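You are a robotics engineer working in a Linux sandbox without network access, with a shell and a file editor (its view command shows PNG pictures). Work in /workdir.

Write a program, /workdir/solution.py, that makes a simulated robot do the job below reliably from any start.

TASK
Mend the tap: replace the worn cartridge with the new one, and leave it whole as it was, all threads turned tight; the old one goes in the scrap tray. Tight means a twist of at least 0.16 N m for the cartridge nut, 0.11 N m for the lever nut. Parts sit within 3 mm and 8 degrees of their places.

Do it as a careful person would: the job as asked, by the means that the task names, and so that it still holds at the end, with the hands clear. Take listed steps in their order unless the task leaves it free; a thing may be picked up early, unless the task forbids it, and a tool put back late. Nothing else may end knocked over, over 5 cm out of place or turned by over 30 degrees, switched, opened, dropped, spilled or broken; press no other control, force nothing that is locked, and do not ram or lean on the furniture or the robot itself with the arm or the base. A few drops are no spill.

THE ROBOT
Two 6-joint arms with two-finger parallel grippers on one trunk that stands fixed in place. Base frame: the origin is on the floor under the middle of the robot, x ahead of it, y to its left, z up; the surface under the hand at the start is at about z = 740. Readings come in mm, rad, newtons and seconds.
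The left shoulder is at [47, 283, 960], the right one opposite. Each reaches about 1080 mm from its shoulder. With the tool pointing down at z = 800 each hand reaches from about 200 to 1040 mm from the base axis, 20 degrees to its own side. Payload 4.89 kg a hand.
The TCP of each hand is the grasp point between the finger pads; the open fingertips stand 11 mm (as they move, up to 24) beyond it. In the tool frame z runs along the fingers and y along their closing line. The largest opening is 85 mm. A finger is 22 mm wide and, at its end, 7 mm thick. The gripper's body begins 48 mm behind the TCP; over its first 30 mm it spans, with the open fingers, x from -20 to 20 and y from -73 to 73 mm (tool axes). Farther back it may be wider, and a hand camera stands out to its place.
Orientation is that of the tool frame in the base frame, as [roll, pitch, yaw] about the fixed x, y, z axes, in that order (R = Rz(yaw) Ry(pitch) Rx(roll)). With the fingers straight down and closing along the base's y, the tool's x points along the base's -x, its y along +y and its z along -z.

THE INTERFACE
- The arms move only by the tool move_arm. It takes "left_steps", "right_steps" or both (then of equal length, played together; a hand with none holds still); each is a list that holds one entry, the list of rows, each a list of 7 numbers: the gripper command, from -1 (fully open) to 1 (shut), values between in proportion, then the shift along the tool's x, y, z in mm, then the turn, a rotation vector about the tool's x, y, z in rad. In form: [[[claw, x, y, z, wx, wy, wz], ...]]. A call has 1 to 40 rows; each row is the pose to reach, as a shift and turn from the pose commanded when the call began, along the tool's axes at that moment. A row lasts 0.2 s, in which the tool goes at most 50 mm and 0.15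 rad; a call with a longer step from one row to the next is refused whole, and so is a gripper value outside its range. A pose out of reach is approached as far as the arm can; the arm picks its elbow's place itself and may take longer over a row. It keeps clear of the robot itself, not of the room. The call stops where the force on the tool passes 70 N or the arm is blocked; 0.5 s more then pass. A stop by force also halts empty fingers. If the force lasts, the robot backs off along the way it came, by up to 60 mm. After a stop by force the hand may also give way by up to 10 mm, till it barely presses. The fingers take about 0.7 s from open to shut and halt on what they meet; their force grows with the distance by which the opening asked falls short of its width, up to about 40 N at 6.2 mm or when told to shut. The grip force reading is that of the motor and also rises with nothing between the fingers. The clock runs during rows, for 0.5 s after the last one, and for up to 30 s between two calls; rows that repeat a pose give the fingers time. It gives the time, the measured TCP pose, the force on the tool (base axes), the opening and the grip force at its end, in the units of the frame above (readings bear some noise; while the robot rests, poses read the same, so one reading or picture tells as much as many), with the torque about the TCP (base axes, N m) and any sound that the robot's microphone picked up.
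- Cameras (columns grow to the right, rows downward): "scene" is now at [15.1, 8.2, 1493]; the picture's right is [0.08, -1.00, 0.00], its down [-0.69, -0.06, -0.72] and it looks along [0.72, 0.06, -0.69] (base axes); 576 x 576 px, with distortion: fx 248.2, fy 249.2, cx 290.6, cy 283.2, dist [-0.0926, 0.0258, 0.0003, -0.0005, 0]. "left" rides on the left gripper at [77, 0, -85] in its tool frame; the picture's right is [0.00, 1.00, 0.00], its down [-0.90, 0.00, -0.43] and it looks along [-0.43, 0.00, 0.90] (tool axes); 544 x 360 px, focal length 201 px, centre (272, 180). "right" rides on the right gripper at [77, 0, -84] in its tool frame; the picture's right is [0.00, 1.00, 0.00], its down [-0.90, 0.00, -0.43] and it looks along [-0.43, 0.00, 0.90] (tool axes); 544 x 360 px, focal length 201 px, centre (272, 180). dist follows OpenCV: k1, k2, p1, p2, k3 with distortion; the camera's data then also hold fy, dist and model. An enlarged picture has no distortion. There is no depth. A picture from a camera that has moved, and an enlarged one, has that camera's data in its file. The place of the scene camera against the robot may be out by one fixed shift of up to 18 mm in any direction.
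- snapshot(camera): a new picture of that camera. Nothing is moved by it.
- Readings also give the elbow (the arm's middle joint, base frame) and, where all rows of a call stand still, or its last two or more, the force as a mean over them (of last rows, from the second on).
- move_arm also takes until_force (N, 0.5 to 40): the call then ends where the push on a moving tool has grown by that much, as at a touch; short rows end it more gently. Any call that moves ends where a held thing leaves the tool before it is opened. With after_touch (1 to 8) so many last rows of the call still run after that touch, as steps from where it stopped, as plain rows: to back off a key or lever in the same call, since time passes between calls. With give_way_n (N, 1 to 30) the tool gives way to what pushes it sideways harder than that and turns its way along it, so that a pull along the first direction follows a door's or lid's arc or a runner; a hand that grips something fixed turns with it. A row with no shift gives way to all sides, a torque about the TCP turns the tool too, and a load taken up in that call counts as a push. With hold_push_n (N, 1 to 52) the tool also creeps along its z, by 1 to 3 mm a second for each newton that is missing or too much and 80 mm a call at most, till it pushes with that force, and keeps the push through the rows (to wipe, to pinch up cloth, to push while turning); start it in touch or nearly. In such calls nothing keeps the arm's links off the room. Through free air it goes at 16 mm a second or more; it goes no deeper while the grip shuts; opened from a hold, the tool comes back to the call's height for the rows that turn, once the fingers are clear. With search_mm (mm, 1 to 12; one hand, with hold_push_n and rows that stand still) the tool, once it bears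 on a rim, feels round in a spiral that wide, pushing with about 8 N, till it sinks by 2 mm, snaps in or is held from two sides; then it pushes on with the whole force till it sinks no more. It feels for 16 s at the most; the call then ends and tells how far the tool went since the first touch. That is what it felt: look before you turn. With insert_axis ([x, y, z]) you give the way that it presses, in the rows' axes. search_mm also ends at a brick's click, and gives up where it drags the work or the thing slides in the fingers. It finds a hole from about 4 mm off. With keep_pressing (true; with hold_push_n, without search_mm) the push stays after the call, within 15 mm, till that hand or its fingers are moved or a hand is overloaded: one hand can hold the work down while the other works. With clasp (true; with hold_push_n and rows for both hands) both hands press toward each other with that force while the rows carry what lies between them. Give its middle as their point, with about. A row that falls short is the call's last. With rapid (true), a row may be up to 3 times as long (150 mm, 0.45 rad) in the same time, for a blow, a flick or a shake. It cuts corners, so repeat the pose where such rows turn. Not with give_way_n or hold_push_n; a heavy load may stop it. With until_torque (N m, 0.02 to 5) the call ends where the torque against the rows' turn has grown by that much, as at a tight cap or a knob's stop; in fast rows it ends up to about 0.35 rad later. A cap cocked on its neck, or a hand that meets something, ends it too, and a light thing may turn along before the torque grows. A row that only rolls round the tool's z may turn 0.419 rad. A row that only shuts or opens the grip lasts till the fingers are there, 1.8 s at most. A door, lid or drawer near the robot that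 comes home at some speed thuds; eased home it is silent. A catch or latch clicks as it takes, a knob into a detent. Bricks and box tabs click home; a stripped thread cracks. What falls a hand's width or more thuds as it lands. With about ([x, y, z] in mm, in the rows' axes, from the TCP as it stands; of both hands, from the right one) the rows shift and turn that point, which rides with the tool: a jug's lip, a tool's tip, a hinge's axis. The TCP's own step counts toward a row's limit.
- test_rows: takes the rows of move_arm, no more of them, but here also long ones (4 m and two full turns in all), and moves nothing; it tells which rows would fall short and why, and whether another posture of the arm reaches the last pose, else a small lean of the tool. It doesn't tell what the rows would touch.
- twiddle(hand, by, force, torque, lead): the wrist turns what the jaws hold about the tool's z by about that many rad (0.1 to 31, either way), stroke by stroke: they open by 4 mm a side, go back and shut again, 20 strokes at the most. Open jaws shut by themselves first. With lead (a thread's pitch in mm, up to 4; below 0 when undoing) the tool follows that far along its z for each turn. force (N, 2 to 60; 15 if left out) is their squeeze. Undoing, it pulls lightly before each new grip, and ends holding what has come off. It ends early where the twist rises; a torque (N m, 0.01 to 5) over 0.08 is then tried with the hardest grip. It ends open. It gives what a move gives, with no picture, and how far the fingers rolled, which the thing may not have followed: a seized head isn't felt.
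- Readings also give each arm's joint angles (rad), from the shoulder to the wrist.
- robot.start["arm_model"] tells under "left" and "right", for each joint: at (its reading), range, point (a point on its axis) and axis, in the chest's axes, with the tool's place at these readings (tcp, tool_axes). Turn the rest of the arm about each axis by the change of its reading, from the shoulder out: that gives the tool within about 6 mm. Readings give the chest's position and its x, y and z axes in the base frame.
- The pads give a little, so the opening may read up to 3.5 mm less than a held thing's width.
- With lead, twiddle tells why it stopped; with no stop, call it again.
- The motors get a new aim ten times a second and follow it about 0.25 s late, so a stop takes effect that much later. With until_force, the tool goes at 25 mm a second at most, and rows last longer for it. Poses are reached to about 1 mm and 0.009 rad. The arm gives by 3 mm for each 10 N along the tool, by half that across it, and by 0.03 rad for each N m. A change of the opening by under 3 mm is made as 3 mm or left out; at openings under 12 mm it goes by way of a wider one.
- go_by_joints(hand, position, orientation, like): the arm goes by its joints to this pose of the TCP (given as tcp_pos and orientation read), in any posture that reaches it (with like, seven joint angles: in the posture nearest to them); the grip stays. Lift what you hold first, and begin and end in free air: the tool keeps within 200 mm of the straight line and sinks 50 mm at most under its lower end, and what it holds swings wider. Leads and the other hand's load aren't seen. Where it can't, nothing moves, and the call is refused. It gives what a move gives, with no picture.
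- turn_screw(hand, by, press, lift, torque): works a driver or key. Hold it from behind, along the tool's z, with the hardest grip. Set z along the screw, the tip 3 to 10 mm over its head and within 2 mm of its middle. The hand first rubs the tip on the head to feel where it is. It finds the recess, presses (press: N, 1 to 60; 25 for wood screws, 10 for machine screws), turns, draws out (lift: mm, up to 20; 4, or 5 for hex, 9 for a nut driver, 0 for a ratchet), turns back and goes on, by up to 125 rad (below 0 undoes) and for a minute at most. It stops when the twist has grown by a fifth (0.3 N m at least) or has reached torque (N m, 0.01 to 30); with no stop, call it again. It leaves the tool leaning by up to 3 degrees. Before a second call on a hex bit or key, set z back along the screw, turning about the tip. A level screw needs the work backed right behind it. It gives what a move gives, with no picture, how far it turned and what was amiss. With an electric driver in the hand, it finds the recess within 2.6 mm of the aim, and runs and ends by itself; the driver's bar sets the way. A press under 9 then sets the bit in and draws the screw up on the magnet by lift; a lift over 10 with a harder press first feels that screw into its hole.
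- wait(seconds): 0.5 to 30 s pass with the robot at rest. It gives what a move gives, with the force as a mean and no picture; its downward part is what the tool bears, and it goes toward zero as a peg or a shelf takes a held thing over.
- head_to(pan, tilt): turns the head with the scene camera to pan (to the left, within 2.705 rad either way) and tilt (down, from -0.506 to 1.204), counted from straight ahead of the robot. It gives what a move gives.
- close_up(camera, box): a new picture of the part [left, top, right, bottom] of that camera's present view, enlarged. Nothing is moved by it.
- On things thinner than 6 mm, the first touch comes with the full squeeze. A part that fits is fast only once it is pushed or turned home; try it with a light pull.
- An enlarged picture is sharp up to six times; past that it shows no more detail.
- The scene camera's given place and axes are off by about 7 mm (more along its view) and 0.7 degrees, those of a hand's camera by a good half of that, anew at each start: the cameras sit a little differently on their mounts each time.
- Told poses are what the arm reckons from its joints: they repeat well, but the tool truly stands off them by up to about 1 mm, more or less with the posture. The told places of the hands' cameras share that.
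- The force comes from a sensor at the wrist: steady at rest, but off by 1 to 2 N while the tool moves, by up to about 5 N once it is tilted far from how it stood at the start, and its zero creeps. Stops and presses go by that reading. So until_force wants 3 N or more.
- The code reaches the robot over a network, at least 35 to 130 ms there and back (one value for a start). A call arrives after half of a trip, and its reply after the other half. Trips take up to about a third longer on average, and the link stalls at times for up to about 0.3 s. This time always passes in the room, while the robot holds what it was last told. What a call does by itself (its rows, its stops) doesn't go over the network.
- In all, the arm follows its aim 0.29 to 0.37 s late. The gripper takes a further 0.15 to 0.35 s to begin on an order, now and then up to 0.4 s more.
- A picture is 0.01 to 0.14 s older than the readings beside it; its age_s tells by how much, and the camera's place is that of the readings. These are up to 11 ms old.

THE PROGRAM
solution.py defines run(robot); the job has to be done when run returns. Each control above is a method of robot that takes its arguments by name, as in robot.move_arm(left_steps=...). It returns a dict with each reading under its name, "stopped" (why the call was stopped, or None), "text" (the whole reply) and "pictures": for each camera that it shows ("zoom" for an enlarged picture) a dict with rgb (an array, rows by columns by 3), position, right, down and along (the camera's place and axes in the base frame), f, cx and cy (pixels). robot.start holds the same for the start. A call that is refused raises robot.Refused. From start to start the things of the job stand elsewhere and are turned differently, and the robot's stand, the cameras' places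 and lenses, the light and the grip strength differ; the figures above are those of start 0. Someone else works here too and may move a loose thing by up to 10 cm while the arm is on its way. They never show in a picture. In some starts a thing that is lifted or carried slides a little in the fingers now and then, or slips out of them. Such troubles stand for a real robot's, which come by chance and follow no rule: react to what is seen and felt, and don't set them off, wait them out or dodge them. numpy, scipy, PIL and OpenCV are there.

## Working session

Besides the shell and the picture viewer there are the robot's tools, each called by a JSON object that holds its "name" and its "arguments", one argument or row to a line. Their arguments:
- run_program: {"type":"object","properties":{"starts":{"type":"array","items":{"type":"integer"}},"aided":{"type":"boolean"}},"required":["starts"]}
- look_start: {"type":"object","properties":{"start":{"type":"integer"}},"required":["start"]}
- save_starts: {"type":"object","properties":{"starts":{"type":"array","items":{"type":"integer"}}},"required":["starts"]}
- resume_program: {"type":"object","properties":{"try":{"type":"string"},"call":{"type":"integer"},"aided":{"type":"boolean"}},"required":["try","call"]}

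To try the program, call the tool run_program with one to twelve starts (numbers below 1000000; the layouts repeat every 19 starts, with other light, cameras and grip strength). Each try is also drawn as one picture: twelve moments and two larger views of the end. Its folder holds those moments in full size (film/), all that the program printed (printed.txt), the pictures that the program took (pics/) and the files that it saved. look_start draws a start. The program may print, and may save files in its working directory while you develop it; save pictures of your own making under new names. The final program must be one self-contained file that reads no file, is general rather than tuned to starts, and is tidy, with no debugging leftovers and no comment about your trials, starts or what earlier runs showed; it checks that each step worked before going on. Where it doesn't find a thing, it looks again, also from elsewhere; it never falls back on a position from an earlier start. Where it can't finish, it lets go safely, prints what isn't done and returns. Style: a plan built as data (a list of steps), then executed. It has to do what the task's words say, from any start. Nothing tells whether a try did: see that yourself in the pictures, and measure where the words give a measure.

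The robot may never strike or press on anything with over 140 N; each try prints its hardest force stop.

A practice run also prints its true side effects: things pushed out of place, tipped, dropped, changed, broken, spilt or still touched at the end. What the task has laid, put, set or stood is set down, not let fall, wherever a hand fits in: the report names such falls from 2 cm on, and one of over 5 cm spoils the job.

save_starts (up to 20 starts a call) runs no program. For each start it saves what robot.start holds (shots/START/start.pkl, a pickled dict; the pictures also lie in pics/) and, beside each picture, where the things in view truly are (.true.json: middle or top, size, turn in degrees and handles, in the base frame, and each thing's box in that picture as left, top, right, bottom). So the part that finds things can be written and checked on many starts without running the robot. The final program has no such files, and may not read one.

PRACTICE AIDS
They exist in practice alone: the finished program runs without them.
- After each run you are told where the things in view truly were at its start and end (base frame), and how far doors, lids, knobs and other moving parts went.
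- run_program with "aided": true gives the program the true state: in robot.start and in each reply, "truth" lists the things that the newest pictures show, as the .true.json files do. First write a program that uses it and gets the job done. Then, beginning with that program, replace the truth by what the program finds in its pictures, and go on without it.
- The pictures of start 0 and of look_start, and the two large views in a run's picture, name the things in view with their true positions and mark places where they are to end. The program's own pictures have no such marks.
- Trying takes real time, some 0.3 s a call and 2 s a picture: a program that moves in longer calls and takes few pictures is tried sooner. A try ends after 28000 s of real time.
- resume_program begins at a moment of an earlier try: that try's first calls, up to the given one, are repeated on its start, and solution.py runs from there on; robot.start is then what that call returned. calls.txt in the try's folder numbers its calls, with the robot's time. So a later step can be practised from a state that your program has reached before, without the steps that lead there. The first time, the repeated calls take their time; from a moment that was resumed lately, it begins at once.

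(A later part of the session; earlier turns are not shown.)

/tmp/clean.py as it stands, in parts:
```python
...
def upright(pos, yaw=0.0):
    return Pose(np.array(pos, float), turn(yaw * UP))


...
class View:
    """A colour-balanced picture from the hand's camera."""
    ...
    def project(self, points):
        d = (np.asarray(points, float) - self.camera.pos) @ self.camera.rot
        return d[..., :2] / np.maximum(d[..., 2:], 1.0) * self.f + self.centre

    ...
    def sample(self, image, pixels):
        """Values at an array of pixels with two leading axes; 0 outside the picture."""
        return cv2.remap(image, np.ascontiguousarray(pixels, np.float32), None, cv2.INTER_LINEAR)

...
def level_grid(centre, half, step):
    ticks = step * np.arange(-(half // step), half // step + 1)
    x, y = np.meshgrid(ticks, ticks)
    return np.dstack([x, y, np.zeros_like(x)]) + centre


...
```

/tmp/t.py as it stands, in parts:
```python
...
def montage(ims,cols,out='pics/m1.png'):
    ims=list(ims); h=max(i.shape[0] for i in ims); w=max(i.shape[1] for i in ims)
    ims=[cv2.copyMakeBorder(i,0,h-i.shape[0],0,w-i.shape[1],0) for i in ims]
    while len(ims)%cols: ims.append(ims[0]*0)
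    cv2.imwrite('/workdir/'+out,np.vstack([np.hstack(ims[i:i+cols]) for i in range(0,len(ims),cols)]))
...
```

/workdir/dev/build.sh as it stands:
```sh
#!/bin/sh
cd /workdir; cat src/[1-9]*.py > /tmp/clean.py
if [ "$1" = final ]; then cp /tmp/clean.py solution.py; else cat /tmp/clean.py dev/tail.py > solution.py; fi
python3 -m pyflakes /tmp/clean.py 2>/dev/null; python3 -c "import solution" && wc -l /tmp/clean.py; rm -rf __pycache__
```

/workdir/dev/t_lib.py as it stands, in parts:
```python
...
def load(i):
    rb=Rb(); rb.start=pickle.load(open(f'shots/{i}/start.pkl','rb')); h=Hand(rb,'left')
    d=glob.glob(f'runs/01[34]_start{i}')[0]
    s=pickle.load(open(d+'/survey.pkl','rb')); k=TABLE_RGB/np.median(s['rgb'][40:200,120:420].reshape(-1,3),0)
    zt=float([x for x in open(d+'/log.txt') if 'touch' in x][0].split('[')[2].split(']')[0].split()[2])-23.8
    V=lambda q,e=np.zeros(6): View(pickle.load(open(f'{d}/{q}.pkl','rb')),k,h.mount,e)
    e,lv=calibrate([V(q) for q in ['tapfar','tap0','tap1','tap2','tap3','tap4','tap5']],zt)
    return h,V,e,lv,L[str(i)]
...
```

View /workdir/runs/053_start156/film.png

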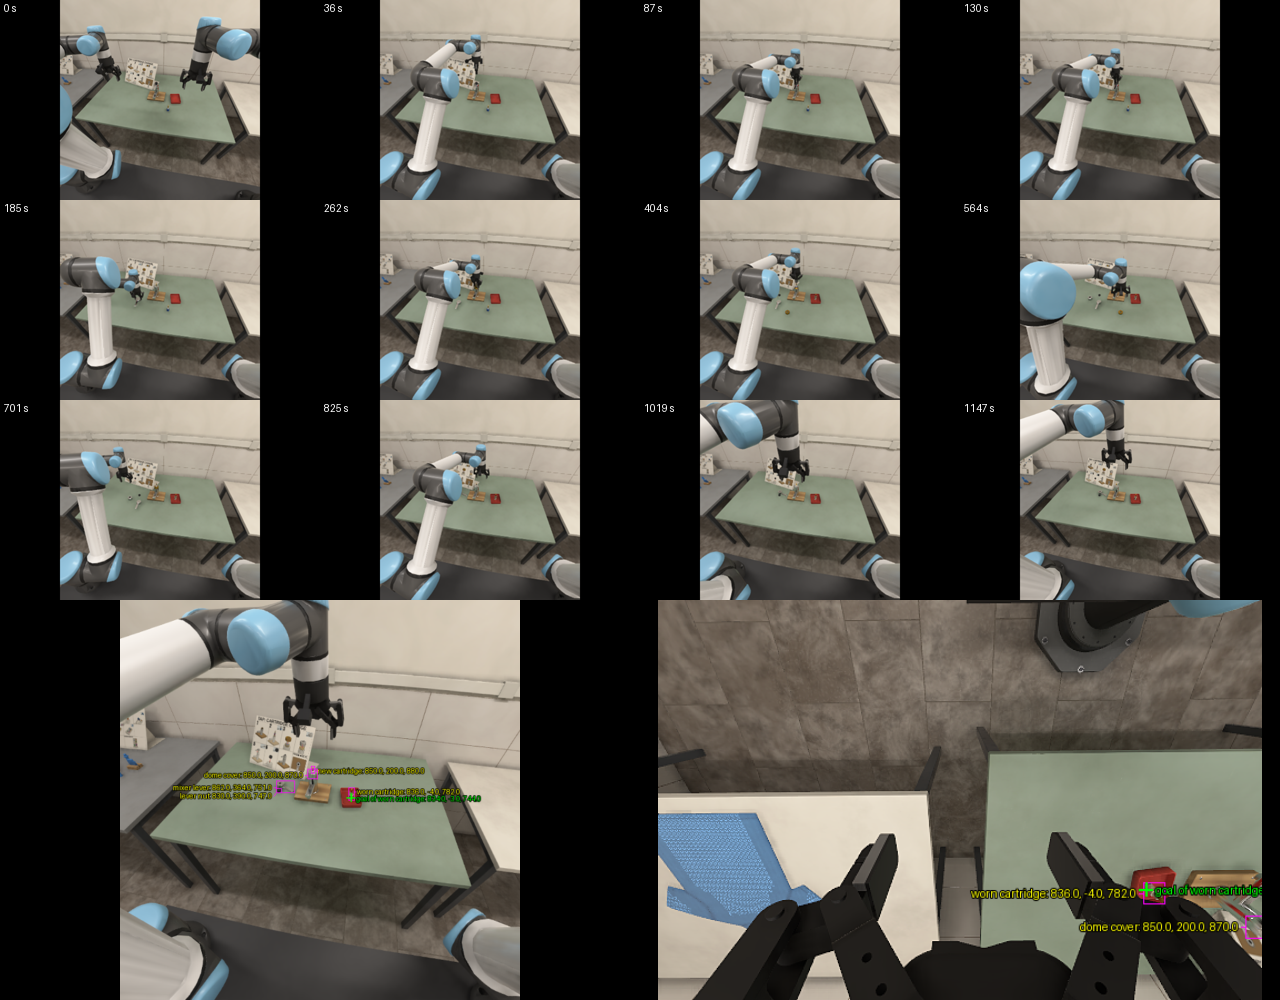

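```bash
cd /workdir; ls runs/053_start156/pics | sed -n '1,6p'; awk 'NR>=370 && NR<=440' runs/053_start156/calls.txt | cut -c1-130 | grep -v close_up | head -50; cat dev/x.sh; cat dev/lib.py 2>/dev/null | head -60; ls dev
```

```text
000_left.json
000_left.png
000_right.json
000_right.png
000_scene.json
000_scene.png
370 699.9 s move_arm
371 701.0 s move_arm
374 703.9 s move_arm
375 705.0 s move_arm
377 706.9 s move_arm
378 708.0 s move_arm
379 711.4 s move_arm
380 713.8 s move_arm
382 715.4 s move_arm
383 717.7 s move_arm
384 720.6 s move_arm
385 721.8 s move_arm
387 723.0 s move_arm
388 731.4 s move_arm
389 732.9 s move_arm
390 734.6 s move_arm
391 736.4 s move_arm
392 740.7 s move_arm
393 742.0 s move_arm
394 743.4 s move_arm
395 744.7 s move_arm
396 746.7 s move_arm
397 748.0 s move_arm
398 749.4 s move_arm
399 750.7 s move_arm
400 752.1 s move_arm
401 753.4 s move_arm
402 756.7 s move_arm
403 757.9 s move_arm
404 759.7 s move_arm
405 761.0 s move_arm
406 763.6 s move_arm
407 764.7 s move_arm
410 767.0 s move_arm
411 768.2 s move_arm
413 769.9 s move_arm
414 771.0 s move_arm
415 774.3 s move_arm
416 776.5 s move_arm
418 778.2 s move_arm
419 780.5 s move_arm
420 782.8 s move_arm
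421 783.9 s move_arm
423 786.3 s move_arm
424 787.9 s move_arm
425 789.0 s move_arm
426 790.9 s move_arm
427 792.6 s move_arm
428 794.4 s move_arm
429 796.0 s move_arm
#!/bin/sh
cd /workdir; cat src/[1-9]*.py dev/v_lib.py - > /tmp/t.py; python3 /tmp/t.py
base.py
build.sh
c1.py
c2.py
c3.py
e1.py
e2.py
ed.py
exp_drop.py
exp_flip.py
exp_measure.py
exp_nut.py
exp_resume.py
exp_slip.py
exp_thread.py
hand0.py
l.sh
last.sh
layouts.json
low.py
mkres.sh
mont.py
pm.py
solution_017.py
solution_035.py
solution_053.py
sum.py
t_hand.py
t_lib.py
tail.py
tw.py
v_lib.py
x.sh
```

```bash
cd /workdir; cat dev/v_lib.py; cat dev/exp_flip.py | head -60; awk 'NR>=420 && NR<=440' runs/053_start156/calls.txt; ls runs/053_start156/pics | grep png | awk -F_ '$1>=418 && $1<=436' | tr '\n' ' '; cat runs/053_start156/pics/000_left.json
```

```text
import pickle,glob,json,sys,re
np.set_printoptions(precision=2,suppress=True,linewidth=180)
PARTS={p.name:p for p in (LEVER_NUT,LEVER,DOME,CARTRIDGE_NUT,WORN,NEW)}
def V(run,n):
    d=run if '/' in run else glob.glob(f'/workdir/runs/{run}')[0]
    p=pickle.load(open(f'{d}/v{n:04d}.pkl','rb')); v=View(p,p['gain'],p.get('bias',np.zeros(3)),Pose(*p['mount']),p['error']); v.p=p; v.name=f'{run}:{n}'; return v
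def image(v,part=None,pose=None,z=1,crop=True):
    im=np.clip(v.p['rgb']*v.p['gain'],0,255).astype(np.uint8)[:,:,::-1].copy()
    im=cv2.resize(im,None,fx=z,fy=z,interpolation=cv2.INTER_CUBIC)
    if part is not None:
        pts,_=outline(part,v,pose)
        for u in (v.project(pose(pts))+0.5)*z-0.5: cv2.circle(im,tuple(np.round(u*16).astype(int)),12,(255,0,255),-1,cv2.LINE_AA,4)
    if crop: w=im.shape[1]; h=im.shape[0]; im=im[:,(w-h)//2-int(20*z):(w+h)//2+int(20*z)].copy()
    cv2.putText(im,v.name,(4,12),0,0.4,(0,255,255),1); return im
def montage(ims,cols,out='pics/m1.png'):
    ims=list(ims); h=max(i.shape[0] for i in ims); w=max(i.shape[1] for i in ims)
    ims=[cv2.copyMakeBorder(i,0,h-i.shape[0],0,w-i.shape[1],0) for i in ims]
    while len(ims)%cols: ims.append(ims[0]*0)
    cv2.imwrite('/workdir/'+out,np.vstack([np.hstack(ims[i:i+cols]) for i in range(0,len(ims),cols)]))
def samples(runs=('023_start42','023_start46','022_start38','022_start46')):
    S=[]
    for d in runs:
        for l in open(f'/workdir/runs/{d}/log.txt'):
            if 'SAMPLE' in l:
                n,r=l.split('SAMPLE ')[1].split(' | '); r=r.split(); S.append((d,PARTS[n],int(r[0]),int(r[1]),round(int(r[2])/90)))
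    return S
def truth(v,part):
    return next((t for t in v.p['truth'] if t['name']=={'lever':'mixer lever'}.get(part.name,part.name)),None)
def centre(d,part,a,b):
    for n in (b,a):
        t=truth(V(d,n),part)
        if t: return np.array(t['centre'],float)
    return np.array(V(d,b).p['point'])
def bench_of(v):
    b=v.p['bench']; B=Bench(); B.level=v.p['level']; B.grid[...,2]=B.level
    B.tap=b['tap'] and Pose(**b['tap']); B.tray=b['tray'] and Pose(**b['tray']); B.fitted=[PARTS[n] for n in b['fitted']]
    B.loose={PARTS[k]:Pose(**q) for k,q in b['loose'].items()}; B.bare=np.unpackbits(b['bare'])[:201*201].reshape(201,201)>0
    hull=cv2.convexHull(cv2.findNonZero(B.bare.astype(np.uint8))); B.inland=B.distances(cv2.fillConvexPoly(np.zeros(B.bare.shape,np.uint8),hull,1))
    return B
def nums(run): return sorted(int(f[-8:-4]) for f in glob.glob(f'/workdir/runs/{run}/v*.pkl'))

def sample(job, part):
    hand, bench = job.hand, job.bench
    pose = bench.loose[part]; mid = pose(part.height / 2 * UP); place = bench.floor(mid)
    hand.open_to(85); job.look_over(place); a = hand.look(place, 150); b = hand.look(mid, part.span + 8)
    t = _S['truth'][NAMES.get(part.name, part.name)]; d = np.array(t['centre']) - mid
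    log('SAMPLE', part.name, '|', a.num, b.num, t['tilt'], round(pose.yaw if pose.rot[:, 2] @ heading(pose.yaw) >= 0 else pose.yaw + np.pi, 3))
    print(part.name[:11], pose.quarters, t['tilt'], np.round(d[:2]), end='; ')
    bench.loose[part] = Pose(pose.pos + [d[0], d[1], 0], pose.rot)
    return abs(t['tilt'] - 90 * pose.quarters) < 20
def tip(job, part):
    hand, bench = job.hand, job.bench; pose = bench.loose[part]; q = pose.quarters
    waist = pose(part.waist * UP); h = waist[2] - bench.level; pitch = 0.65
    depth = min(5, (h - 1 - 11 * abs(np.sin(pitch))) / np.cos(pitch)); opening = 2 * part.radius + 22; columns = bench.columns(part)
    tools = [stance(waist, yaw, pitch) @ upright([0, 0, depth - fingertip(2 * part.radius)]) for yaw in (ROUND if q == 0 else (pose.yaw, pose.yaw + np.pi))]
    if q == 1: tools = [t for t in tools if t.rot[:, 2] @ pose.rot[:, 2] > 0]
    tool = job.best(tools, hand.bearing(waist), opening, part, 60)
    hand.open_to(opening); job.travel(tool.raised(part.height + 15)); job.reach_round(part, tool); job.grip(part, 2 * part.radius)
    job.take(part, hand.pose.inverse() @ (pose if q else upright(pose.pos, tool.yaw))); job.lift(30)
    columns = bench.columns()
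    for place in bench.free_places(part):
        tools = [t for t in job.placings(place, ROUND, q + 1) if hand.can_take(t.raised(40), 60) and job.clearance(t, columns, 70) > 25 and (q or (t @ job.held).rot[:, 2] @ heading(hand.bearing(place)) > 0.4)]
        if tools and 130 < hand.spare_reach(stance(place + 225 * UP)) < 420: return job.set_down(job.best(tools, hand.bearing(place), 60))
def flip(job, part):
    job.take_off(part); job.lay_aside(); sample(job, part)
    tip(job, part)
    if not sample(job, part): return print()
    if part.height < 50:
        tip(job, part)
        if not sample(job, part): return print()
    while job.bench.loose[part].quarters:
        job.turn_over(part)
        if not sample(job, part): break
    print()
PLAN = PLAN[:4] + [("a", flip, LEVER_NUT), PLAN[5]] + [("a", flip, p) for p in (DOME, CARTRIDGE_NUT, WORN, NEW)]
420 782.8 s move_arm
421 783.9 s move_arm
422 784.0 s close_up
423 786.3 s move_arm
424 787.9 s move_arm
425 789.0 s move_arm
426 790.9 s move_arm
427 792.6 s move_arm
428 794.4 s move_arm
429 796.0 s move_arm
430 797.1 s move_arm
431 797.2 s close_up
432 801.0 s move_arm
433 802.1 s move_arm
434 802.2 s snapshot
435 802.3 s close_up
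436 802.3 s close_up
437 802.5 s close_up
438 802.6 s close_up
439 802.7 s close_up
440 802.7 s close_up
422_zoom.png 423_zoom.png 426_zoom.png 431_zoom.png 436_zoom.png {"position": [459.4, 431.7, 1217.7], "right": [-0.0004, 1.0, 0.001], "down": [0.9028, -0.0001, 0.4301], "along": [0.4301, 0.001, -0.9028], "f": 201.3, "cx": 272.0, "cy": 180.0, "age_s": 0.017}
```

```bash
cd /workdir; ls runs/053_start156/pics | grep png | sort -n | tr '\n' ' ' | cut -c1-2500; echo; ls runs/053_start156/pics | grep -c png
```

```text
000_left.png 000_right.png 000_scene.png 005_left.png 006_left.png 009_zoom.png 011_zoom.png 012_left.png 015_zoom.png 016_left.png 018_zoom.png 021_zoom.png 023_zoom.png 026_zoom.png 028_zoom.png 029_left.png 040_left.png 041_zoom.png 042_zoom.png 043_zoom.png 044_zoom.png 045_zoom.png 046_zoom.png 047_zoom.png 048_zoom.png 049_zoom.png 051_zoom.png 052_zoom.png 053_zoom.png 054_zoom.png 055_zoom.png 056_zoom.png 057_zoom.png 058_zoom.png 059_zoom.png 060_zoom.png 061_zoom.png 065_zoom.png 066_zoom.png 070_left.png 211_left.png 221_left.png 225_zoom.png 226_zoom.png 229_zoom.png 235_zoom.png 240_zoom.png 266_zoom.png 267_zoom.png 270_zoom.png 274_zoom.png 275_zoom.png 279_zoom.png 284_zoom.png 295_zoom.png 296_zoom.png 299_zoom.png 314_zoom.png 315_zoom.png 318_zoom.png 357_zoom.png 358_zoom.png 361_zoom.png 366_zoom.png 371_zoom.png 422_zoom.png 423_zoom.png 426_zoom.png 431_zoom.png 436_zoom.png 459_zoom.png 460_zoom.png 463_zoom.png 468_zoom.png 474_zoom.png 483_zoom.png 486_left.png 487_zoom.png 488_zoom.png 489_zoom.png 490_zoom.png 491_zoom.png 492_zoom.png 493_zoom.png 494_zoom.png 495_zoom.png 496_zoom.png 497_zoom.png 498_zoom.png 499_zoom.png 500_zoom.png 501_zoom.png 502_zoom.png 503_zoom.png 504_zoom.png 505_zoom.png 506_zoom.png 509_left.png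 510_zoom.png 511_zoom.png 512_zoom.png 513_zoom.png 514_zoom.png 515_zoom.png 516_zoom.png 517_zoom.png 518_zoom.png 519_zoom.png 520_zoom.png 521_zoom.png 522_zoom.png 523_zoom.png 524_zoom.png 525_zoom.png 526_zoom.png 527_zoom.png 528_zoom.png 529_zoom.png 532_left.png 533_zoom.png 534_zoom.png 535_zoom.png 536_zoom.png 537_zoom.png 538_zoom.png 539_zoom.png 540_zoom.png 541_zoom.png 542_zoom.png 543_zoom.png 544_zoom.png 545_zoom.png 546_zoom.png 547_zoom.png 548_zoom.png 549_zoom.png 550_zoom.png 551_zoom.png 552_zoom.png 555_left.png 556_zoom.png 557_zoom.png 558_zoom.png 559_zoom.png 560_zoom.png 561_zoom.png 562_zoom.png 563_zoom.png 564_zoom.png 565_zoom.png 566_zoom.png 567_zoom.png 568_zoom.png 569_zoom.png 570_zoom.png 571_zoom.png 572_zoom.png 573_zoom.png 574_zoom.png 575_zoom.png 579_zoom.png 582_zoom.png 585_zoom.png 588_zoom.png 591_zoom.png 595_zoom.png 598_left.png 599_zoom.png 600_zoom.png 601_zoom.png 602_zoom.png 603_zoom.png 604_zoom.png 605_zoom.png 606_zoom.png 607_zoom.png 608_zoom.png 609_zoom.png 610_zoom.png 611_zoom.png 612_zoom.png 613_zoom.png 614_zoom.png 615_zoom.png 616_zoom.png 617_zoom.png 618_zoom.png 621_left.png 622_zoom.png 623_zoom.png 624_zoom.png 625_zoom.png 62

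706
```

```bash
cd /workdir; python3 - <<'EOF'
import cv2,numpy as np
d='runs/053_start156/pics/'
ims=[]
for n in ('463_zoom','468_zoom','474_zoom','483_zoom','486_left','579_zoom','582_zoom','585_zoom','588_zoom'):
    im=cv2.imread(d+n+'.png'); im=cv2.resize(im,(544,360)); cv2.putText(im,n,(4,14),0,0.5,(0,255,255),1); ims.append(im)
cv2.imwrite('pics/m1.png',np.vstack([np.hstack(ims[i:i+3]) for i in (0,3,6)]))
EOF
```

```text
(no output)
```

View /workdir/pics/m1.png

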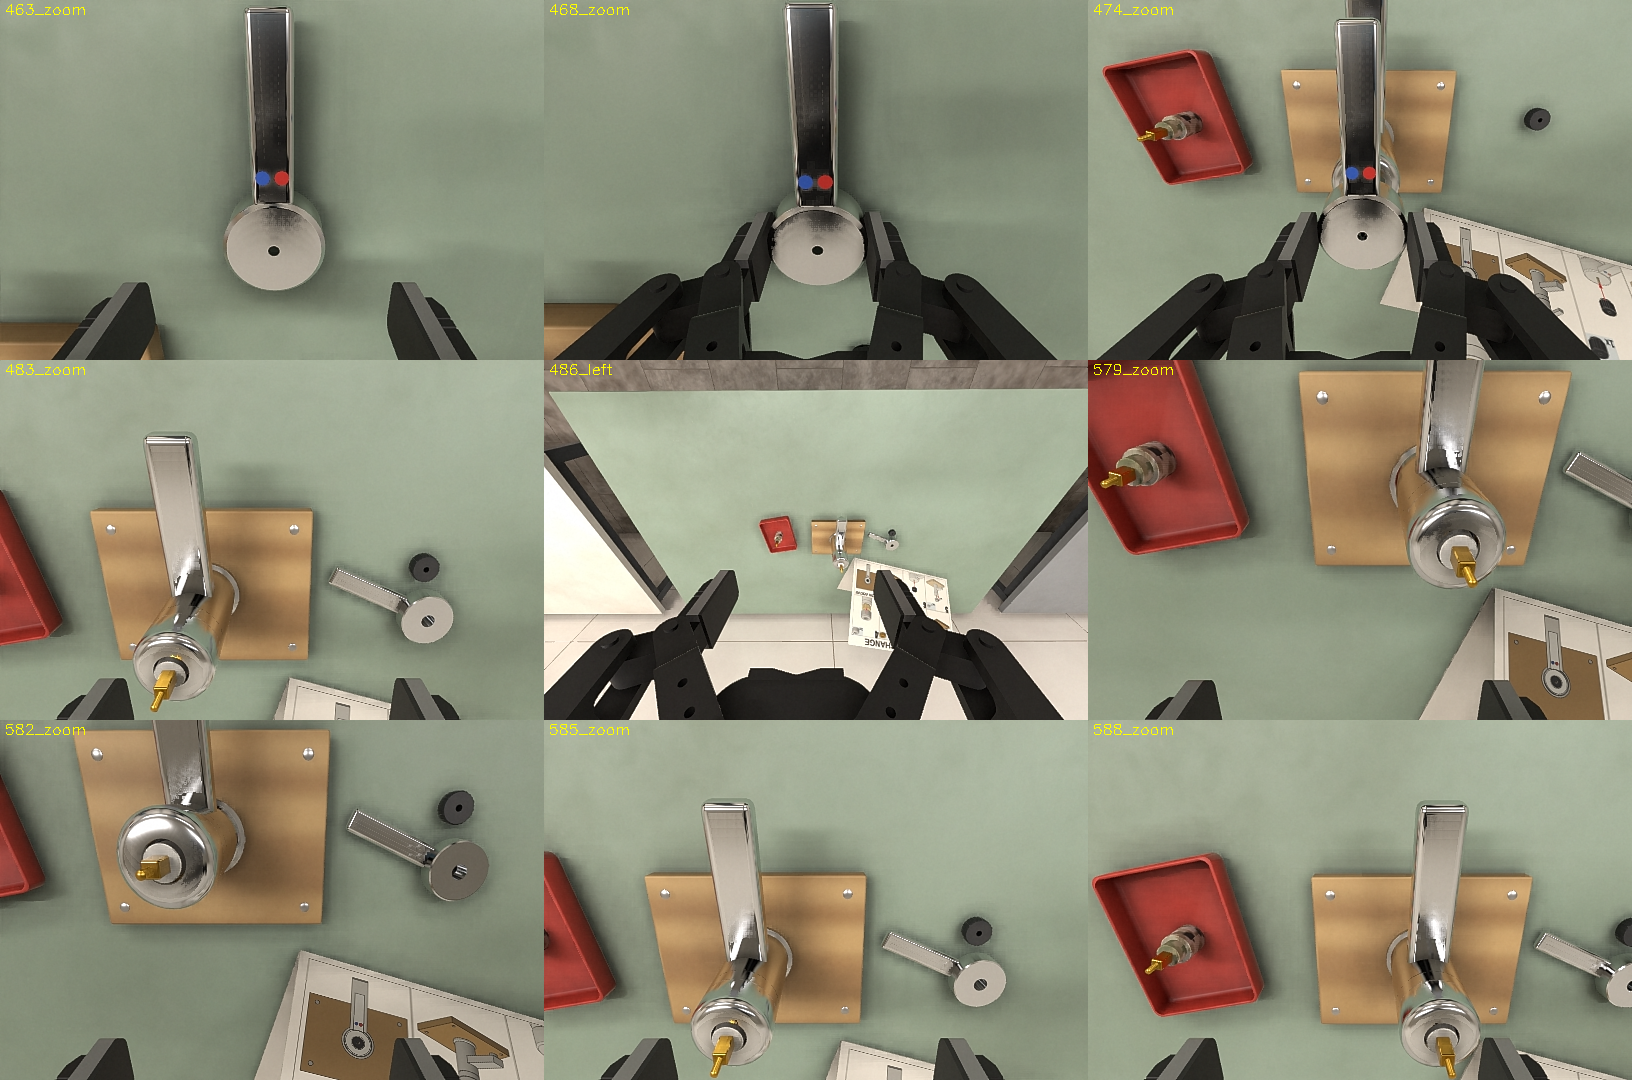

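```bash
cd /workdir; cat dev/tail.py; dev/build.sh; echo "PLAN = PLAN[:6]" >> solution.py
```

```text
# ======== dev recorder ========
import pickle, time, functools, traceback
np.set_printoptions(precision=2, suppress=True, linewidth=200)
_LOG = open('log.txt', 'w'); _S = dict(t=0, n=0, truth={}, depth=0, job=None, pic=0)
NAMES = {'lever': 'mixer lever', 'cartridge nut': 'cartridge nut'}
def log(*a):
    print(f"[{_S['n']:4d} {_S['t']:6.1f}]" + ' ' * _S['depth'], *a, file=_LOG, flush=True)
def fmt(x):
    if isinstance(x, Part): return x.name
    if isinstance(x, Pose): return f"P({x.pos} y{np.degrees(x.yaw):.1f} t{np.degrees(np.arccos(min(1,abs(x.rot[2,2])))):.1f})"
    if isinstance(x, View): return f"V{getattr(x,'num','')}"
    if isinstance(x, (list, tuple)): return '[' + ','.join(fmt(y) for y in x[:4]) + ']'
    if isinstance(x, (float, np.floating)): return f"{x:.2f}"
    if isinstance(x, (Job, Hand, Bench)): return ''
    return str(x)[:60]
def tr(part):
    for k, t in _S['truth'].items():
        if k == NAMES.get(part.name, part.name):
            return f"TRUE@{t['t']:.0f} c{t.get('centre')} z{t.get('foot_top_z')} y{t.get('yaw')} tilt{t.get('tilt')}"
    return ''
class Rec:
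    def __init__(s, robot): s._r = robot; s.start = robot.start; s.Refused = robot.Refused
    def __getattr__(s, name):
        f = getattr(s._r, name)
        def call(**k):
            r = f(**k); _S['n'] += 1; _S['t'] = r.get('t', _S['t'])
            for t in (r.get('truth') or []) if name in ('snapshot', 'close_up') else []:
                old = _S['truth'].get(t['name']); job = _S['job']; _S['truth'][t['name']] = dict(t, t=_S['t'])
                if 'centre' not in t: continue
                if job and job.part and NAMES.get(job.part.name, job.part.name) == t['name']:
                    e = job.hand.pose @ job.held; log('HELD', t['name'], 'true-believed', np.array(t['centre']) - e(job.part.middle * [1.18, 1, 1]), 'tilt', t['tilt'], 'dyaw', round(np.degrees(wrap(np.radians(t['yaw'] + 90) - e.yaw, job.part.period or 1e-9)), 1))
                elif job:
                    part = next((p for p in job.bench.loose if NAMES.get(p.name, p.name) == t['name']), None)
                    if part is not None:
                        d = np.array(t['centre']) - job.bench.loose[part](part.middle * [1.18, 1, 1])
                        if np.linalg.norm(d) > 6 and (old is None or old['centre'] != t['centre']): log('MOVED', t['name'], d, 'tilt', t['tilt'], 'yaw', t['yaw'], 'tcp', job.hand.pose.pos)
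            _S['last'] = r
            if name == 'move_arm':
                side = 'left' if 'left_steps' in k else 'right'; rows = k[side + '_steps'][0]
                extra = [x[:150] for x in r['text'].split('\n') if 'heard' in x]
                log('.', len(rows), np.array(rows[-1]), {a: round(b, 2) for a, b in k.items() if 'steps' not in a} or '', '->', r[side + '_tcp_pos'], 'F', r[side + '_force'], 'T', r[side + '_torque'][2], 'w', r[side + '_grip_width'], 'q', r[side + '_joint angles'][6], str(r['stopped'] or '')[:150], extra or '')
            return r
        return call
def traced(f, name, quiet=False):
    @functools.wraps(f)
    def g(*a, **k):
        if not quiet: log('>', name, *[fmt(x) for x in a])
        _S['depth'] += 1
        try: r = f(*a, **k)
        except Trouble as e:
            log('! TROUBLE', name, e); raise
        finally: _S['depth'] -= 1
        part = next((x for x in a if isinstance(x, Part)), None)
        if r is not None: log('<', name, *([fmt(x) for x in a[:3]] if quiet else []), '=', fmt(r), tr(part) if part else '')
        return r
    return g
_look = Hand.look
def look(self, point=None, half=None):
    v = _look(self, point, half); pics = _S['last']['pictures']; p = pics.get('zoom') or pics[self.side]
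    v.num = _S['n']; job = _S['job']
    pickle.dump(dict(p, gain=self.gain, bias=self.bias, error=self.error, mount=(self.mount.pos, self.mount.rot), truth=_S['last'].get('truth'), point=point,
                     level=job.bench.level, bench=dict(tap=job.bench.tap and vars(job.bench.tap), tray=job.bench.tray and vars(job.bench.tray), bare=np.packbits(job.bench.bare), fitted=[p.name for p in job.bench.fitted], loose={p.name: vars(q) for p, q in job.bench.loose.items()}), part=job.part and job.part.name, held=job.part and (job.held.pos, job.held.rot)), open(f'v{v.num:04d}.pkl', 'wb'))
    return v
Hand.look = look
for _n in [n for n, f in vars(Job).items() if callable(f) and not n.startswith('_') and n not in ('clearance', 'holds', 'grasps', 'placings', 'guesses', 'wound', 'best', 'over_tap', 'roomy', 'tipping', 'pitches', 'sightings', 'open_places', 'fallen_grasps', 'may_be', 'off_the_spout', 'likeliest', 'at_hand')]:
    setattr(Job, _n, traced(getattr(Job, _n), _n))
for _n in ('recognise', 'fit_held', 'calibrate'):
    globals()[_n] = traced(globals()[_n], _n, True)
PLAN = [(w, getattr(Job, f.__name__), *a) for w, f, *a in PLAN]
_feel = Hand.feel
def feel(self, z, force=4.0, step=2.0, axial=False):
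    if step == 5 and _S['job'].part: _S['job'].see_held(_S['job'].held)
    return _feel(self, z, force, step, axial)
Hand.feel = feel
_init = Job.__init__
def init(self, robot): _init(self, robot); _S['job'] = self
Job.__init__ = init
_run = run
def run(robot):
    try: _run(Rec(robot))
    except Exception:
        log(traceback.format_exc()); print(traceback.format_exc()[-600:])
    print('t', _S['t'], 'calls', _S['n'])
1575 /tmp/clean.py
```

{"name": "run_program", "arguments": {
  "starts": [150,153,159],
  "aided": true
}}

```text
start 150: the program ran to its end; ended at 198 s after 117 calls; force stops 0; side effects: none; picture: runs/054_start150/film.png
truly, at the start (base frame, mm): new cartridge middle [535.0, 75.0, 778.0], turned -135.0 degrees; mixer lever middle [714.0, 100.0, 898.0], turned -90.0 degrees; dome cover middle [750.0, 100.0, 870.0], turned -90.0 degrees; lever nut middle [750.0, 100.0, 916.0], turned -90.0 degrees; scrap top [760.0, -180.0, 744.0], turned -90.0 degrees; scrap tray middle [760.0, -180.0, 754.0], turned -90.0 degrees
truly, at the end (base frame, mm): new cartridge middle [535.0, 75.0, 778.0], turned -135.0 degrees; mixer lever middle [594.0, 269.0, 751.0], turned -90.0 degrees; dome cover middle [750.0, 100.0, 870.0], turned -90.0 degrees; lever nut middle [750.0, 290.0, 747.0], turned 45.0 degrees; worn cartridge middle [750.0, 100.0, 880.0], turned -90.0 degrees; scrap top [760.0, -180.0, 744.0], turned -90.0 degrees
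The tap is mended.
t 198.2 calls 117

start 153: the program ran to its end; ended at 202 s after 120 calls; force stops 0; side effects: none; picture: runs/054_start153/film.png
truly, at the start (base frame, mm): new cartridge middle [923.0, 191.0, 778.0], turned 88.0 degrees; mixer lever middle [764.0, 250.0, 898.0], turned -90.0 degrees; dome cover middle [800.0, 250.0, 870.0], turned -90.0 degrees; lever nut middle [800.0, 250.0, 916.0], turned -90.0 degrees; scrap top [810.0, -30.0, 744.0], turned -90.0 degrees
truly, at the end (base frame, mm): new cartridge middle [923.0, 191.0, 778.0], turned 88.0 degrees; mixer lever middle [644.0, 421.0, 751.0], turned -90.0 degrees; dome cover middle [800.0, 250.0, 870.0], turned -90.0 degrees; lever nut middle [801.0, 440.0, 747.0], turned 47.0 degrees; worn cartridge middle [800.0, 250.0, 880.0], turned -90.0 degrees; scrap top [810.0, -30.0, 744.0], turned -90.0 degrees
The tap is mended.
t 201.6 calls 120

start 159: the program ran to its end; ended at 193 s after 117 calls; force stops 0; side effects: none; picture: runs/054_start159/film.png
truly, at the start (base frame, mm): new cartridge middle [817.0, -22.0, 778.0], turned 78.0 degrees; mixer lever middle [714.0, 150.0, 898.0], turned -90.0 degrees; dome cover middle [750.0, 150.0, 870.0], turned -90.0 degrees; lever nut middle [750.0, 150.0, 916.0], turned -90.0 degrees; scrap top [651.0, -95.0, 744.0], turned -73.0 degrees
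truly, at the end (base frame, mm): new cartridge middle [817.0, -22.0, 778.0], turned 78.0 degrees; mixer lever middle [575.0, 299.0, 751.0], turned -90.0 degrees; dome cover middle [750.0, 150.0, 870.0], turned -90.0 degrees; lever nut middle [720.0, 340.0, 747.0], turned 44.0 degrees; worn cartridge middle [750.0, 150.0, 880.0], turned -90.0 degrees; scrap top [651.0, -95.0, 744.0], turned -73.0 degrees
The tap is mended.
t 192.5 calls 117
```

```bash
cd /workdir; cp dev/solution_053.py solution.py; python3 - <<'EOF'
import cv2,numpy as np,glob,os
ims=[]
for s in (150,153,159):
    fs=sorted(glob.glob(f'runs/053_start{s}/pics/*_zoom.png'),key=lambda f:int(os.path.basename(f).split('_')[0]))
    fs=[f for f in fs if 100<int(os.path.basename(f).split('_')[0])<200]
    print(s,[os.path.basename(f)[:3] for f in fs])
    for f in fs[:3]:
        im=cv2.resize(cv2.imread(f),(480,318)); cv2.putText(im,f'{s} '+os.path.basename(f),(4,14),0,0.5,(0,255,255),1); ims.append(im)
cv2.imwrite('pics/m1.png',np.vstack([np.hstack(ims[i:i+3]) for i in (0,3,6)]))
EOF
grep -h "stopped on its way" -r runs/0[2-4]*/printed.txt | sort | uniq -c; grep -h "left the\|slipped\|no longer" runs/0[2-4]*/log.txt | grep -v TROUBLE | sed 's/.* q [-0-9.]* //' | cut -c1-110 | sed 's/[0-9.]\+/N/g' | sort | uniq -c | head
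```

```text
150 ['143', '144', '147', '153']
153 ['145', '146', '150', '155']
159 ['142', '143', '146', '152']
     11 drop: the hand was stopped on its way
      1 lift off the lever: the hand was stopped on its way
      1 press on the dome cover: the hand was stopped on its way
      3 push in the new cartridge: the hand was stopped on its way
      1 put the worn cartridge in the scrap tray: the hand was stopped on its way
      4 screw the cartridge nut tight: the hand was stopped on its way
      5 screw the lever nut tight: the hand was stopped on its way
      4 unscrew the cartridge nut: the hand was stopped on its way
      4 unscrew the lever nut: the hand was stopped on its way
      1 worn cartri 0 0 [1. 0.]; worn cartri 1 90 [-1. -0.]; a: the hand was stopped on its way
     45 stopped in row N (left hand): the held thing left the tool; the commanded pose is now the measured one 
      4 stopped in row N (left hand): the held thing left the tool; the commanded pose is now the measured one ['hear
      4 stopped in row N (left hand): the held thing left the tool; the commanded pose is now the measured one ['heard
```

View /workdir/pics/m1.png

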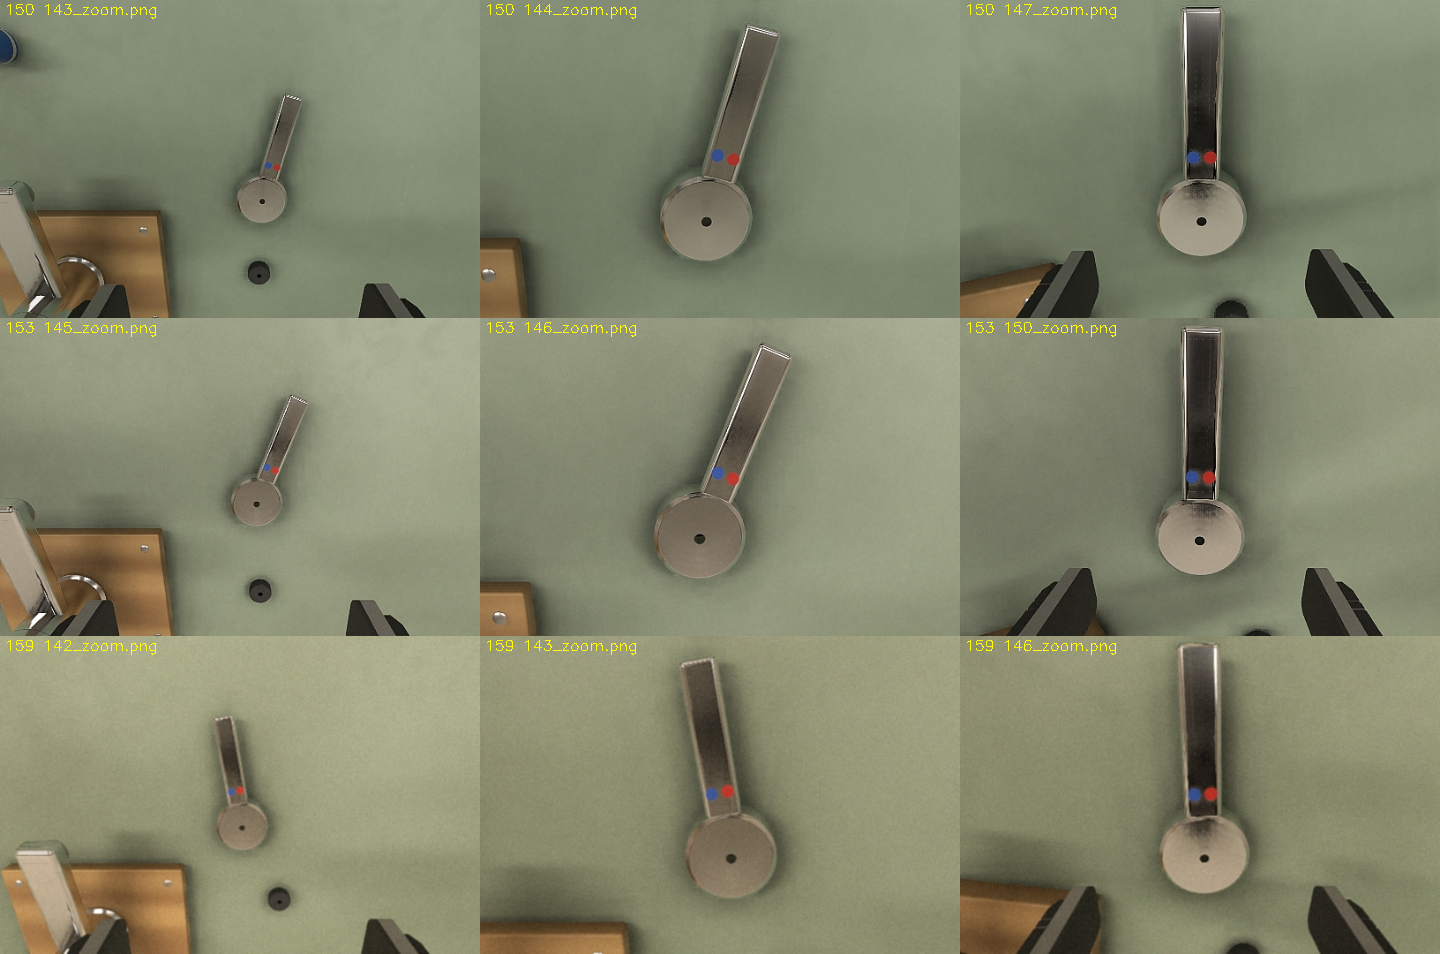

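```bash
cd /workdir; grep -h "HELD mixer" runs/054_*/log.txt | cut -c1-140; awk '/> remove  lever$/,0' runs/054_start153/log.txt | cut -c1-190 | head -50; for s in 150 153 159; do sed -n '104,122p' runs/053_start$s/calls.txt | awk '{printf "%s:%s ", $1,$2}'; echo; sed -n '104,117p' runs/054_start$s/calls.txt | awk '{printf "%s:%s ", $1,$2}'; echo; done
```

```text
[ 109  183.0]     HELD mixer lever true-believed [-0.29 -0.87 -0.2 ] tilt 0 dyaw 0.7
[ 112  186.1]     HELD mixer lever true-believed [-0.74 -0.35 -0.6 ] tilt 0 dyaw -0.6
[ 109  178.1]     HELD mixer lever true-believed [-0.67 -1.28 -1.13] tilt 2 dyaw -0.1
[ 100  159.2] > remove  lever
[ 100  159.2]  > take_off  lever
[ 100  159.2]   > pull_off  lever
[ 100  159.2]    > grip_on_tap  lever P([799.94 249.81 912.81] y0.6 t0.0)
[ 100  159.2]     > travel  P([799.94 249.81 958.4 ] y0.6 t0.0)
[ 101  161.4]      . 7 [   0.02    0.36    0.29 -180.      0.      0.      0.  ]  -> [800.6, 439.3, 975.1] F [0.2, 0.0, -0.1] T -0.02 w 42.5 q 2.477  
[ 102  166.8]      . 23 [  0.02  82.82 170.72   0.35  -0.    -0.     2.67]  -> [800.6, 249.6, 974.2] F [0.1, 0.2, 0.2] T 0.0 w 42.5 q 0.065  
[ 103  167.9]      . 2 [ 0.02  0.35  0.05 16.2   0.    0.    0.  ]  -> [799.8, 249.6, 957.9] F [-0.1, -0.4, 0.1] T 0.02 w 42.5 q 0.061  
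[ 104  169.5]     . 2 [-0.43  0.    0.    0.    0.    0.    0.  ]  -> [799.8, 249.6, 957.8] F [0.0, -0.3, 0.5] T 0.01 w 61.2 q 0.061  
[ 105  170.8]     . 3 [-0.43 -0.05  0.12 19.34 -0.    0.    0.  ]  -> [799.7, 249.5, 938.0] F [0.0, 0.0, 0.2] T 0.01 w 61.2 q 0.061  
[ 105  170.8]     > reach_round  lever P([799.94 249.81 912.81] y0.6 t0.0)
[ 106  173.2]      . 8 [-0.43  0.    0.   25.59  0.    0.    0.  ] {'until_force': 6} -> [799.6, 249.6, 912.6] F [0.1, 0.2, 0.6] T 0.01 w 61.2 q 0.061  
[ 106  173.2]     > grip  lever
[ 107  175.6]      . 2 [1. 0. 0. 0. 0. 0. 0.]  -> [799.6, 249.6, 912.7] F [0.1, 0.1, 0.6] T 0.01 w 46.8 q 0.058  
[ 107  175.6]     > take  lever P([-0.24  0.24 25.3 ] y-0.1 t0.2)
[ 107  175.6]    > lift  20 2
[ 108  178.6]     . 11 [  1.    -0.02  -0.02 -20.     0.     0.     0.  ]  -> [800.3, 249.7, 932.5] F [0.1, -0.2, -1.2] T -0.01 w 46.8 q 0.058  
[ 108  178.6]   > lift  26.20 5
[ 109  180.8]    . 7 [  1.    -0.03  -0.02 -26.2    0.     0.     0.  ]  -> [800.3, 249.5, 959.2] F [0.3, 0.0, -1.0] T -0.01 w 46.8 q 0.058  
[ 109  180.8]  > lay_aside 
[ 109  180.8]   > set_down  P([679.66 419.79 765.7 ] y0.5 t0.2)
[ 109  180.8]    > travel  P([679.66 419.79 805.7 ] y0.5 t0.2)
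[ 110  183.9]     . 8 [  1.   118.16 171.58   3.06  -0.    -0.     0.  ]  -> [680.1, 420.5, 956.4] F [0.2, -0.2, -0.9] T 0.0 w 46.8 q -0.209  
[ 111  186.1]     . 7 [  1.     0.82  -0.23 150.35  -0.    -0.     0.  ]  -> [679.8, 420.5, 805.9] F [0.0, 0.0, -0.6] T 0.01 w 46.8 q -0.209  
[ 111  186.1]    > see_held  P([-0.24  0.24 25.3 ] y-0.1 t0.2)
[ 112  186.1]     HELD mixer lever true-believed [-0.74 -0.35 -0.6 ] tilt 0 dyaw -0.6
[ 112  186.1]     < fit_held lever V112 P([-0.24  0.24 25.3 ] y-0.1 t0.2) = [P([-2.41  0.03 27.14] y-0.1 t2.1),0.81] TRUE@186 c[644.0, 420.0, 791.0] z[780.0, 802.0] y-90.0 tilt0
[ 112  186.1]    < see_held = [P([-2.41  0.03 27.14] y-0.1 t2.1),0.81,0.96] 
[ 113  188.6]    . 8 [ 1.    0.12  0.02 30.1   0.    0.    0.  ] {'until_force': 5} -> [679.3, 420.4, 775.5] F [0.4, 0.2, -0.5] T 0.0 w 46.8 q -0.211  
[ 114  190.8]    . 12 [ 1.    0.09  0.02 22.    0.    0.    0.  ] {'until_force': 4.0} -> [679.8, 420.4, 766.0] F [0.5, -0.1, 0.7] T 0.01 w 46.8 q -0.209 stopped in row 8 (left hand): the fo
[ 114  190.8]   > let_go 
[ 115  192.3]    . 2 [-0.52  0.    0.    0.    0.    0.    0.  ]  -> [679.8, 420.4, 766.0] F [0.3, 0.2, 0.4] T 0.01 w 65.2 q -0.209  
[ 116  194.1]    . 5 [ -0.52  -0.13   0.02 -33.     0.     0.     0.  ]  -> [679.7, 420.5, 798.6] F [-0.1, 0.0, -0.1] T -0.02 w 65.2 q -0.209  
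[ 116  194.1] > withdraw 
[ 117  195.7]  . 2 [-1.  0.  0.  0.  0.  0.  0.]  -> [679.7, 420.5, 798.7] F [-0.2, -0.2, 0.2] T -0.02 w 85.1 q -0.209  
[ 117  195.7]  > look_out  520 120
[ 117  195.7]   > travel  P([ 520.   120.  1250.4] y-0.0 t11.5)
[ 118  200.4]    . 20 [  -1.    160.57 -298.75 -452.22    0.     -0.2     0.01]  -> [519.5, 120.2, 1250.0] F [0.4, 0.1, 0.4] T -0.02 w 85.1 q 0.358  
[ 119  201.6]    . 2 [-1.   -0.28 -0.1  -0.15 -0.   -0.    0.  ]  -> [520.5, 120.1, 1249.8] F [0.2, 0.1, 0.7] T -0.01 w 85.1 q 0.356  
[ 120  201.6]  < look_out = V120 
104:178.0 105:180.2 106:183.4 107:185.1 108:186.6 109:187.8 110:189.7 111:191.5 112:193.2 113:195.3 114:196.5 115:196.6 116:196.7 117:198.9 118:200.1 119:200.2 120:201.9 121:203.2 122:206.6 
104:172.8 105:175.7 106:177.8 107:181.0 108:183.0 109:183.1 110:185.4 111:187.6 112:189.3 113:191.1 114:192.6 115:197.0 116:198.2 117:198.3 
104:174.4 105:176.8 106:179.2 107:182.2 108:184.3 109:187.5 110:189.7 111:191.3 112:192.4 113:194.4 114:196.2 115:197.7 116:199.7 117:200.9 118:201.0 119:201.1 120:203.3 121:204.5 122:204.6 
104:169.5 105:170.8 106:173.2 107:175.6 108:178.6 109:180.8 110:183.9 111:186.1 112:186.2 113:188.6 114:190.8 115:192.3 116:194.1 117:195.7 
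104:173.7 105:175.8 106:179.1 107:180.7 108:182.2 109:183.4 110:185.3 111:187.0 112:188.5 113:190.6 114:191.7 115:191.7 116:191.8 117:194.0 118:195.1 119:195.2 120:196.7 121:197.8 122:201.2 
104:168.0 105:170.9 106:173.1 107:176.2 108:178.1 109:178.1 110:180.3 111:182.2 112:183.8 113:185.5 114:187.0 115:191.4 116:192.5 117:192.5 
```

```bash
cd /workdir; dev/x.sh <<'EOF'
from PIL import Image
def P(n,run='053_start156'):
    p=json.load(open(f'/workdir/runs/{run}/pics/{n}.json')); p['rgb']=np.array(Image.open(f'/workdir/runs/{run}/pics/{n}.png').convert('RGB')); p['position']=np.array(p['position']); p['gain']=np.ones(3)
    v=View(p,np.ones(3),np.zeros(3),upright([0,0,0]),np.zeros(6)); v.p=p; v.name=n; return v
ims=[]
for n in ('483_zoom','582_zoom','585_zoom'):
    v=P(n)
    for z in (748,762):
        g=level_grid([860,365,z],75,0.33)
        ims.append(np.clip(v.sample(v.p['rgb'].astype(np.float32),v.project(g)),0,255).astype(np.uint8)[:,:,::-1].copy())
    print(v.camera.pos)
montage(ims[::2]+ims[1::2],3)
EOF
python3 - <<'EOF'
import json,glob
f=glob.glob('/workdir/shots/*/pics/*scene.true.json')[0]
d=json.load(open(f)); d=d if isinstance(d,list) else d.get('things',d)
print([t for t in d if 'mixer' in t['name']])
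EOF
```

```text
[ 727.2  257.7 1066. ]
[ 822.7  249.8 1066. ]
[ 723.6  250.6 1065.5]
[{'name': 'mixer lever', 'centre': [664.0, 50.0, 898.0], 'size': [47.0, 118.0, 22.0], 'yaw': -90.0, 'tilt': 0, 'foot_top_z': [887.0, 909.0], 'box': [243, 265, 257, 291]}]
```

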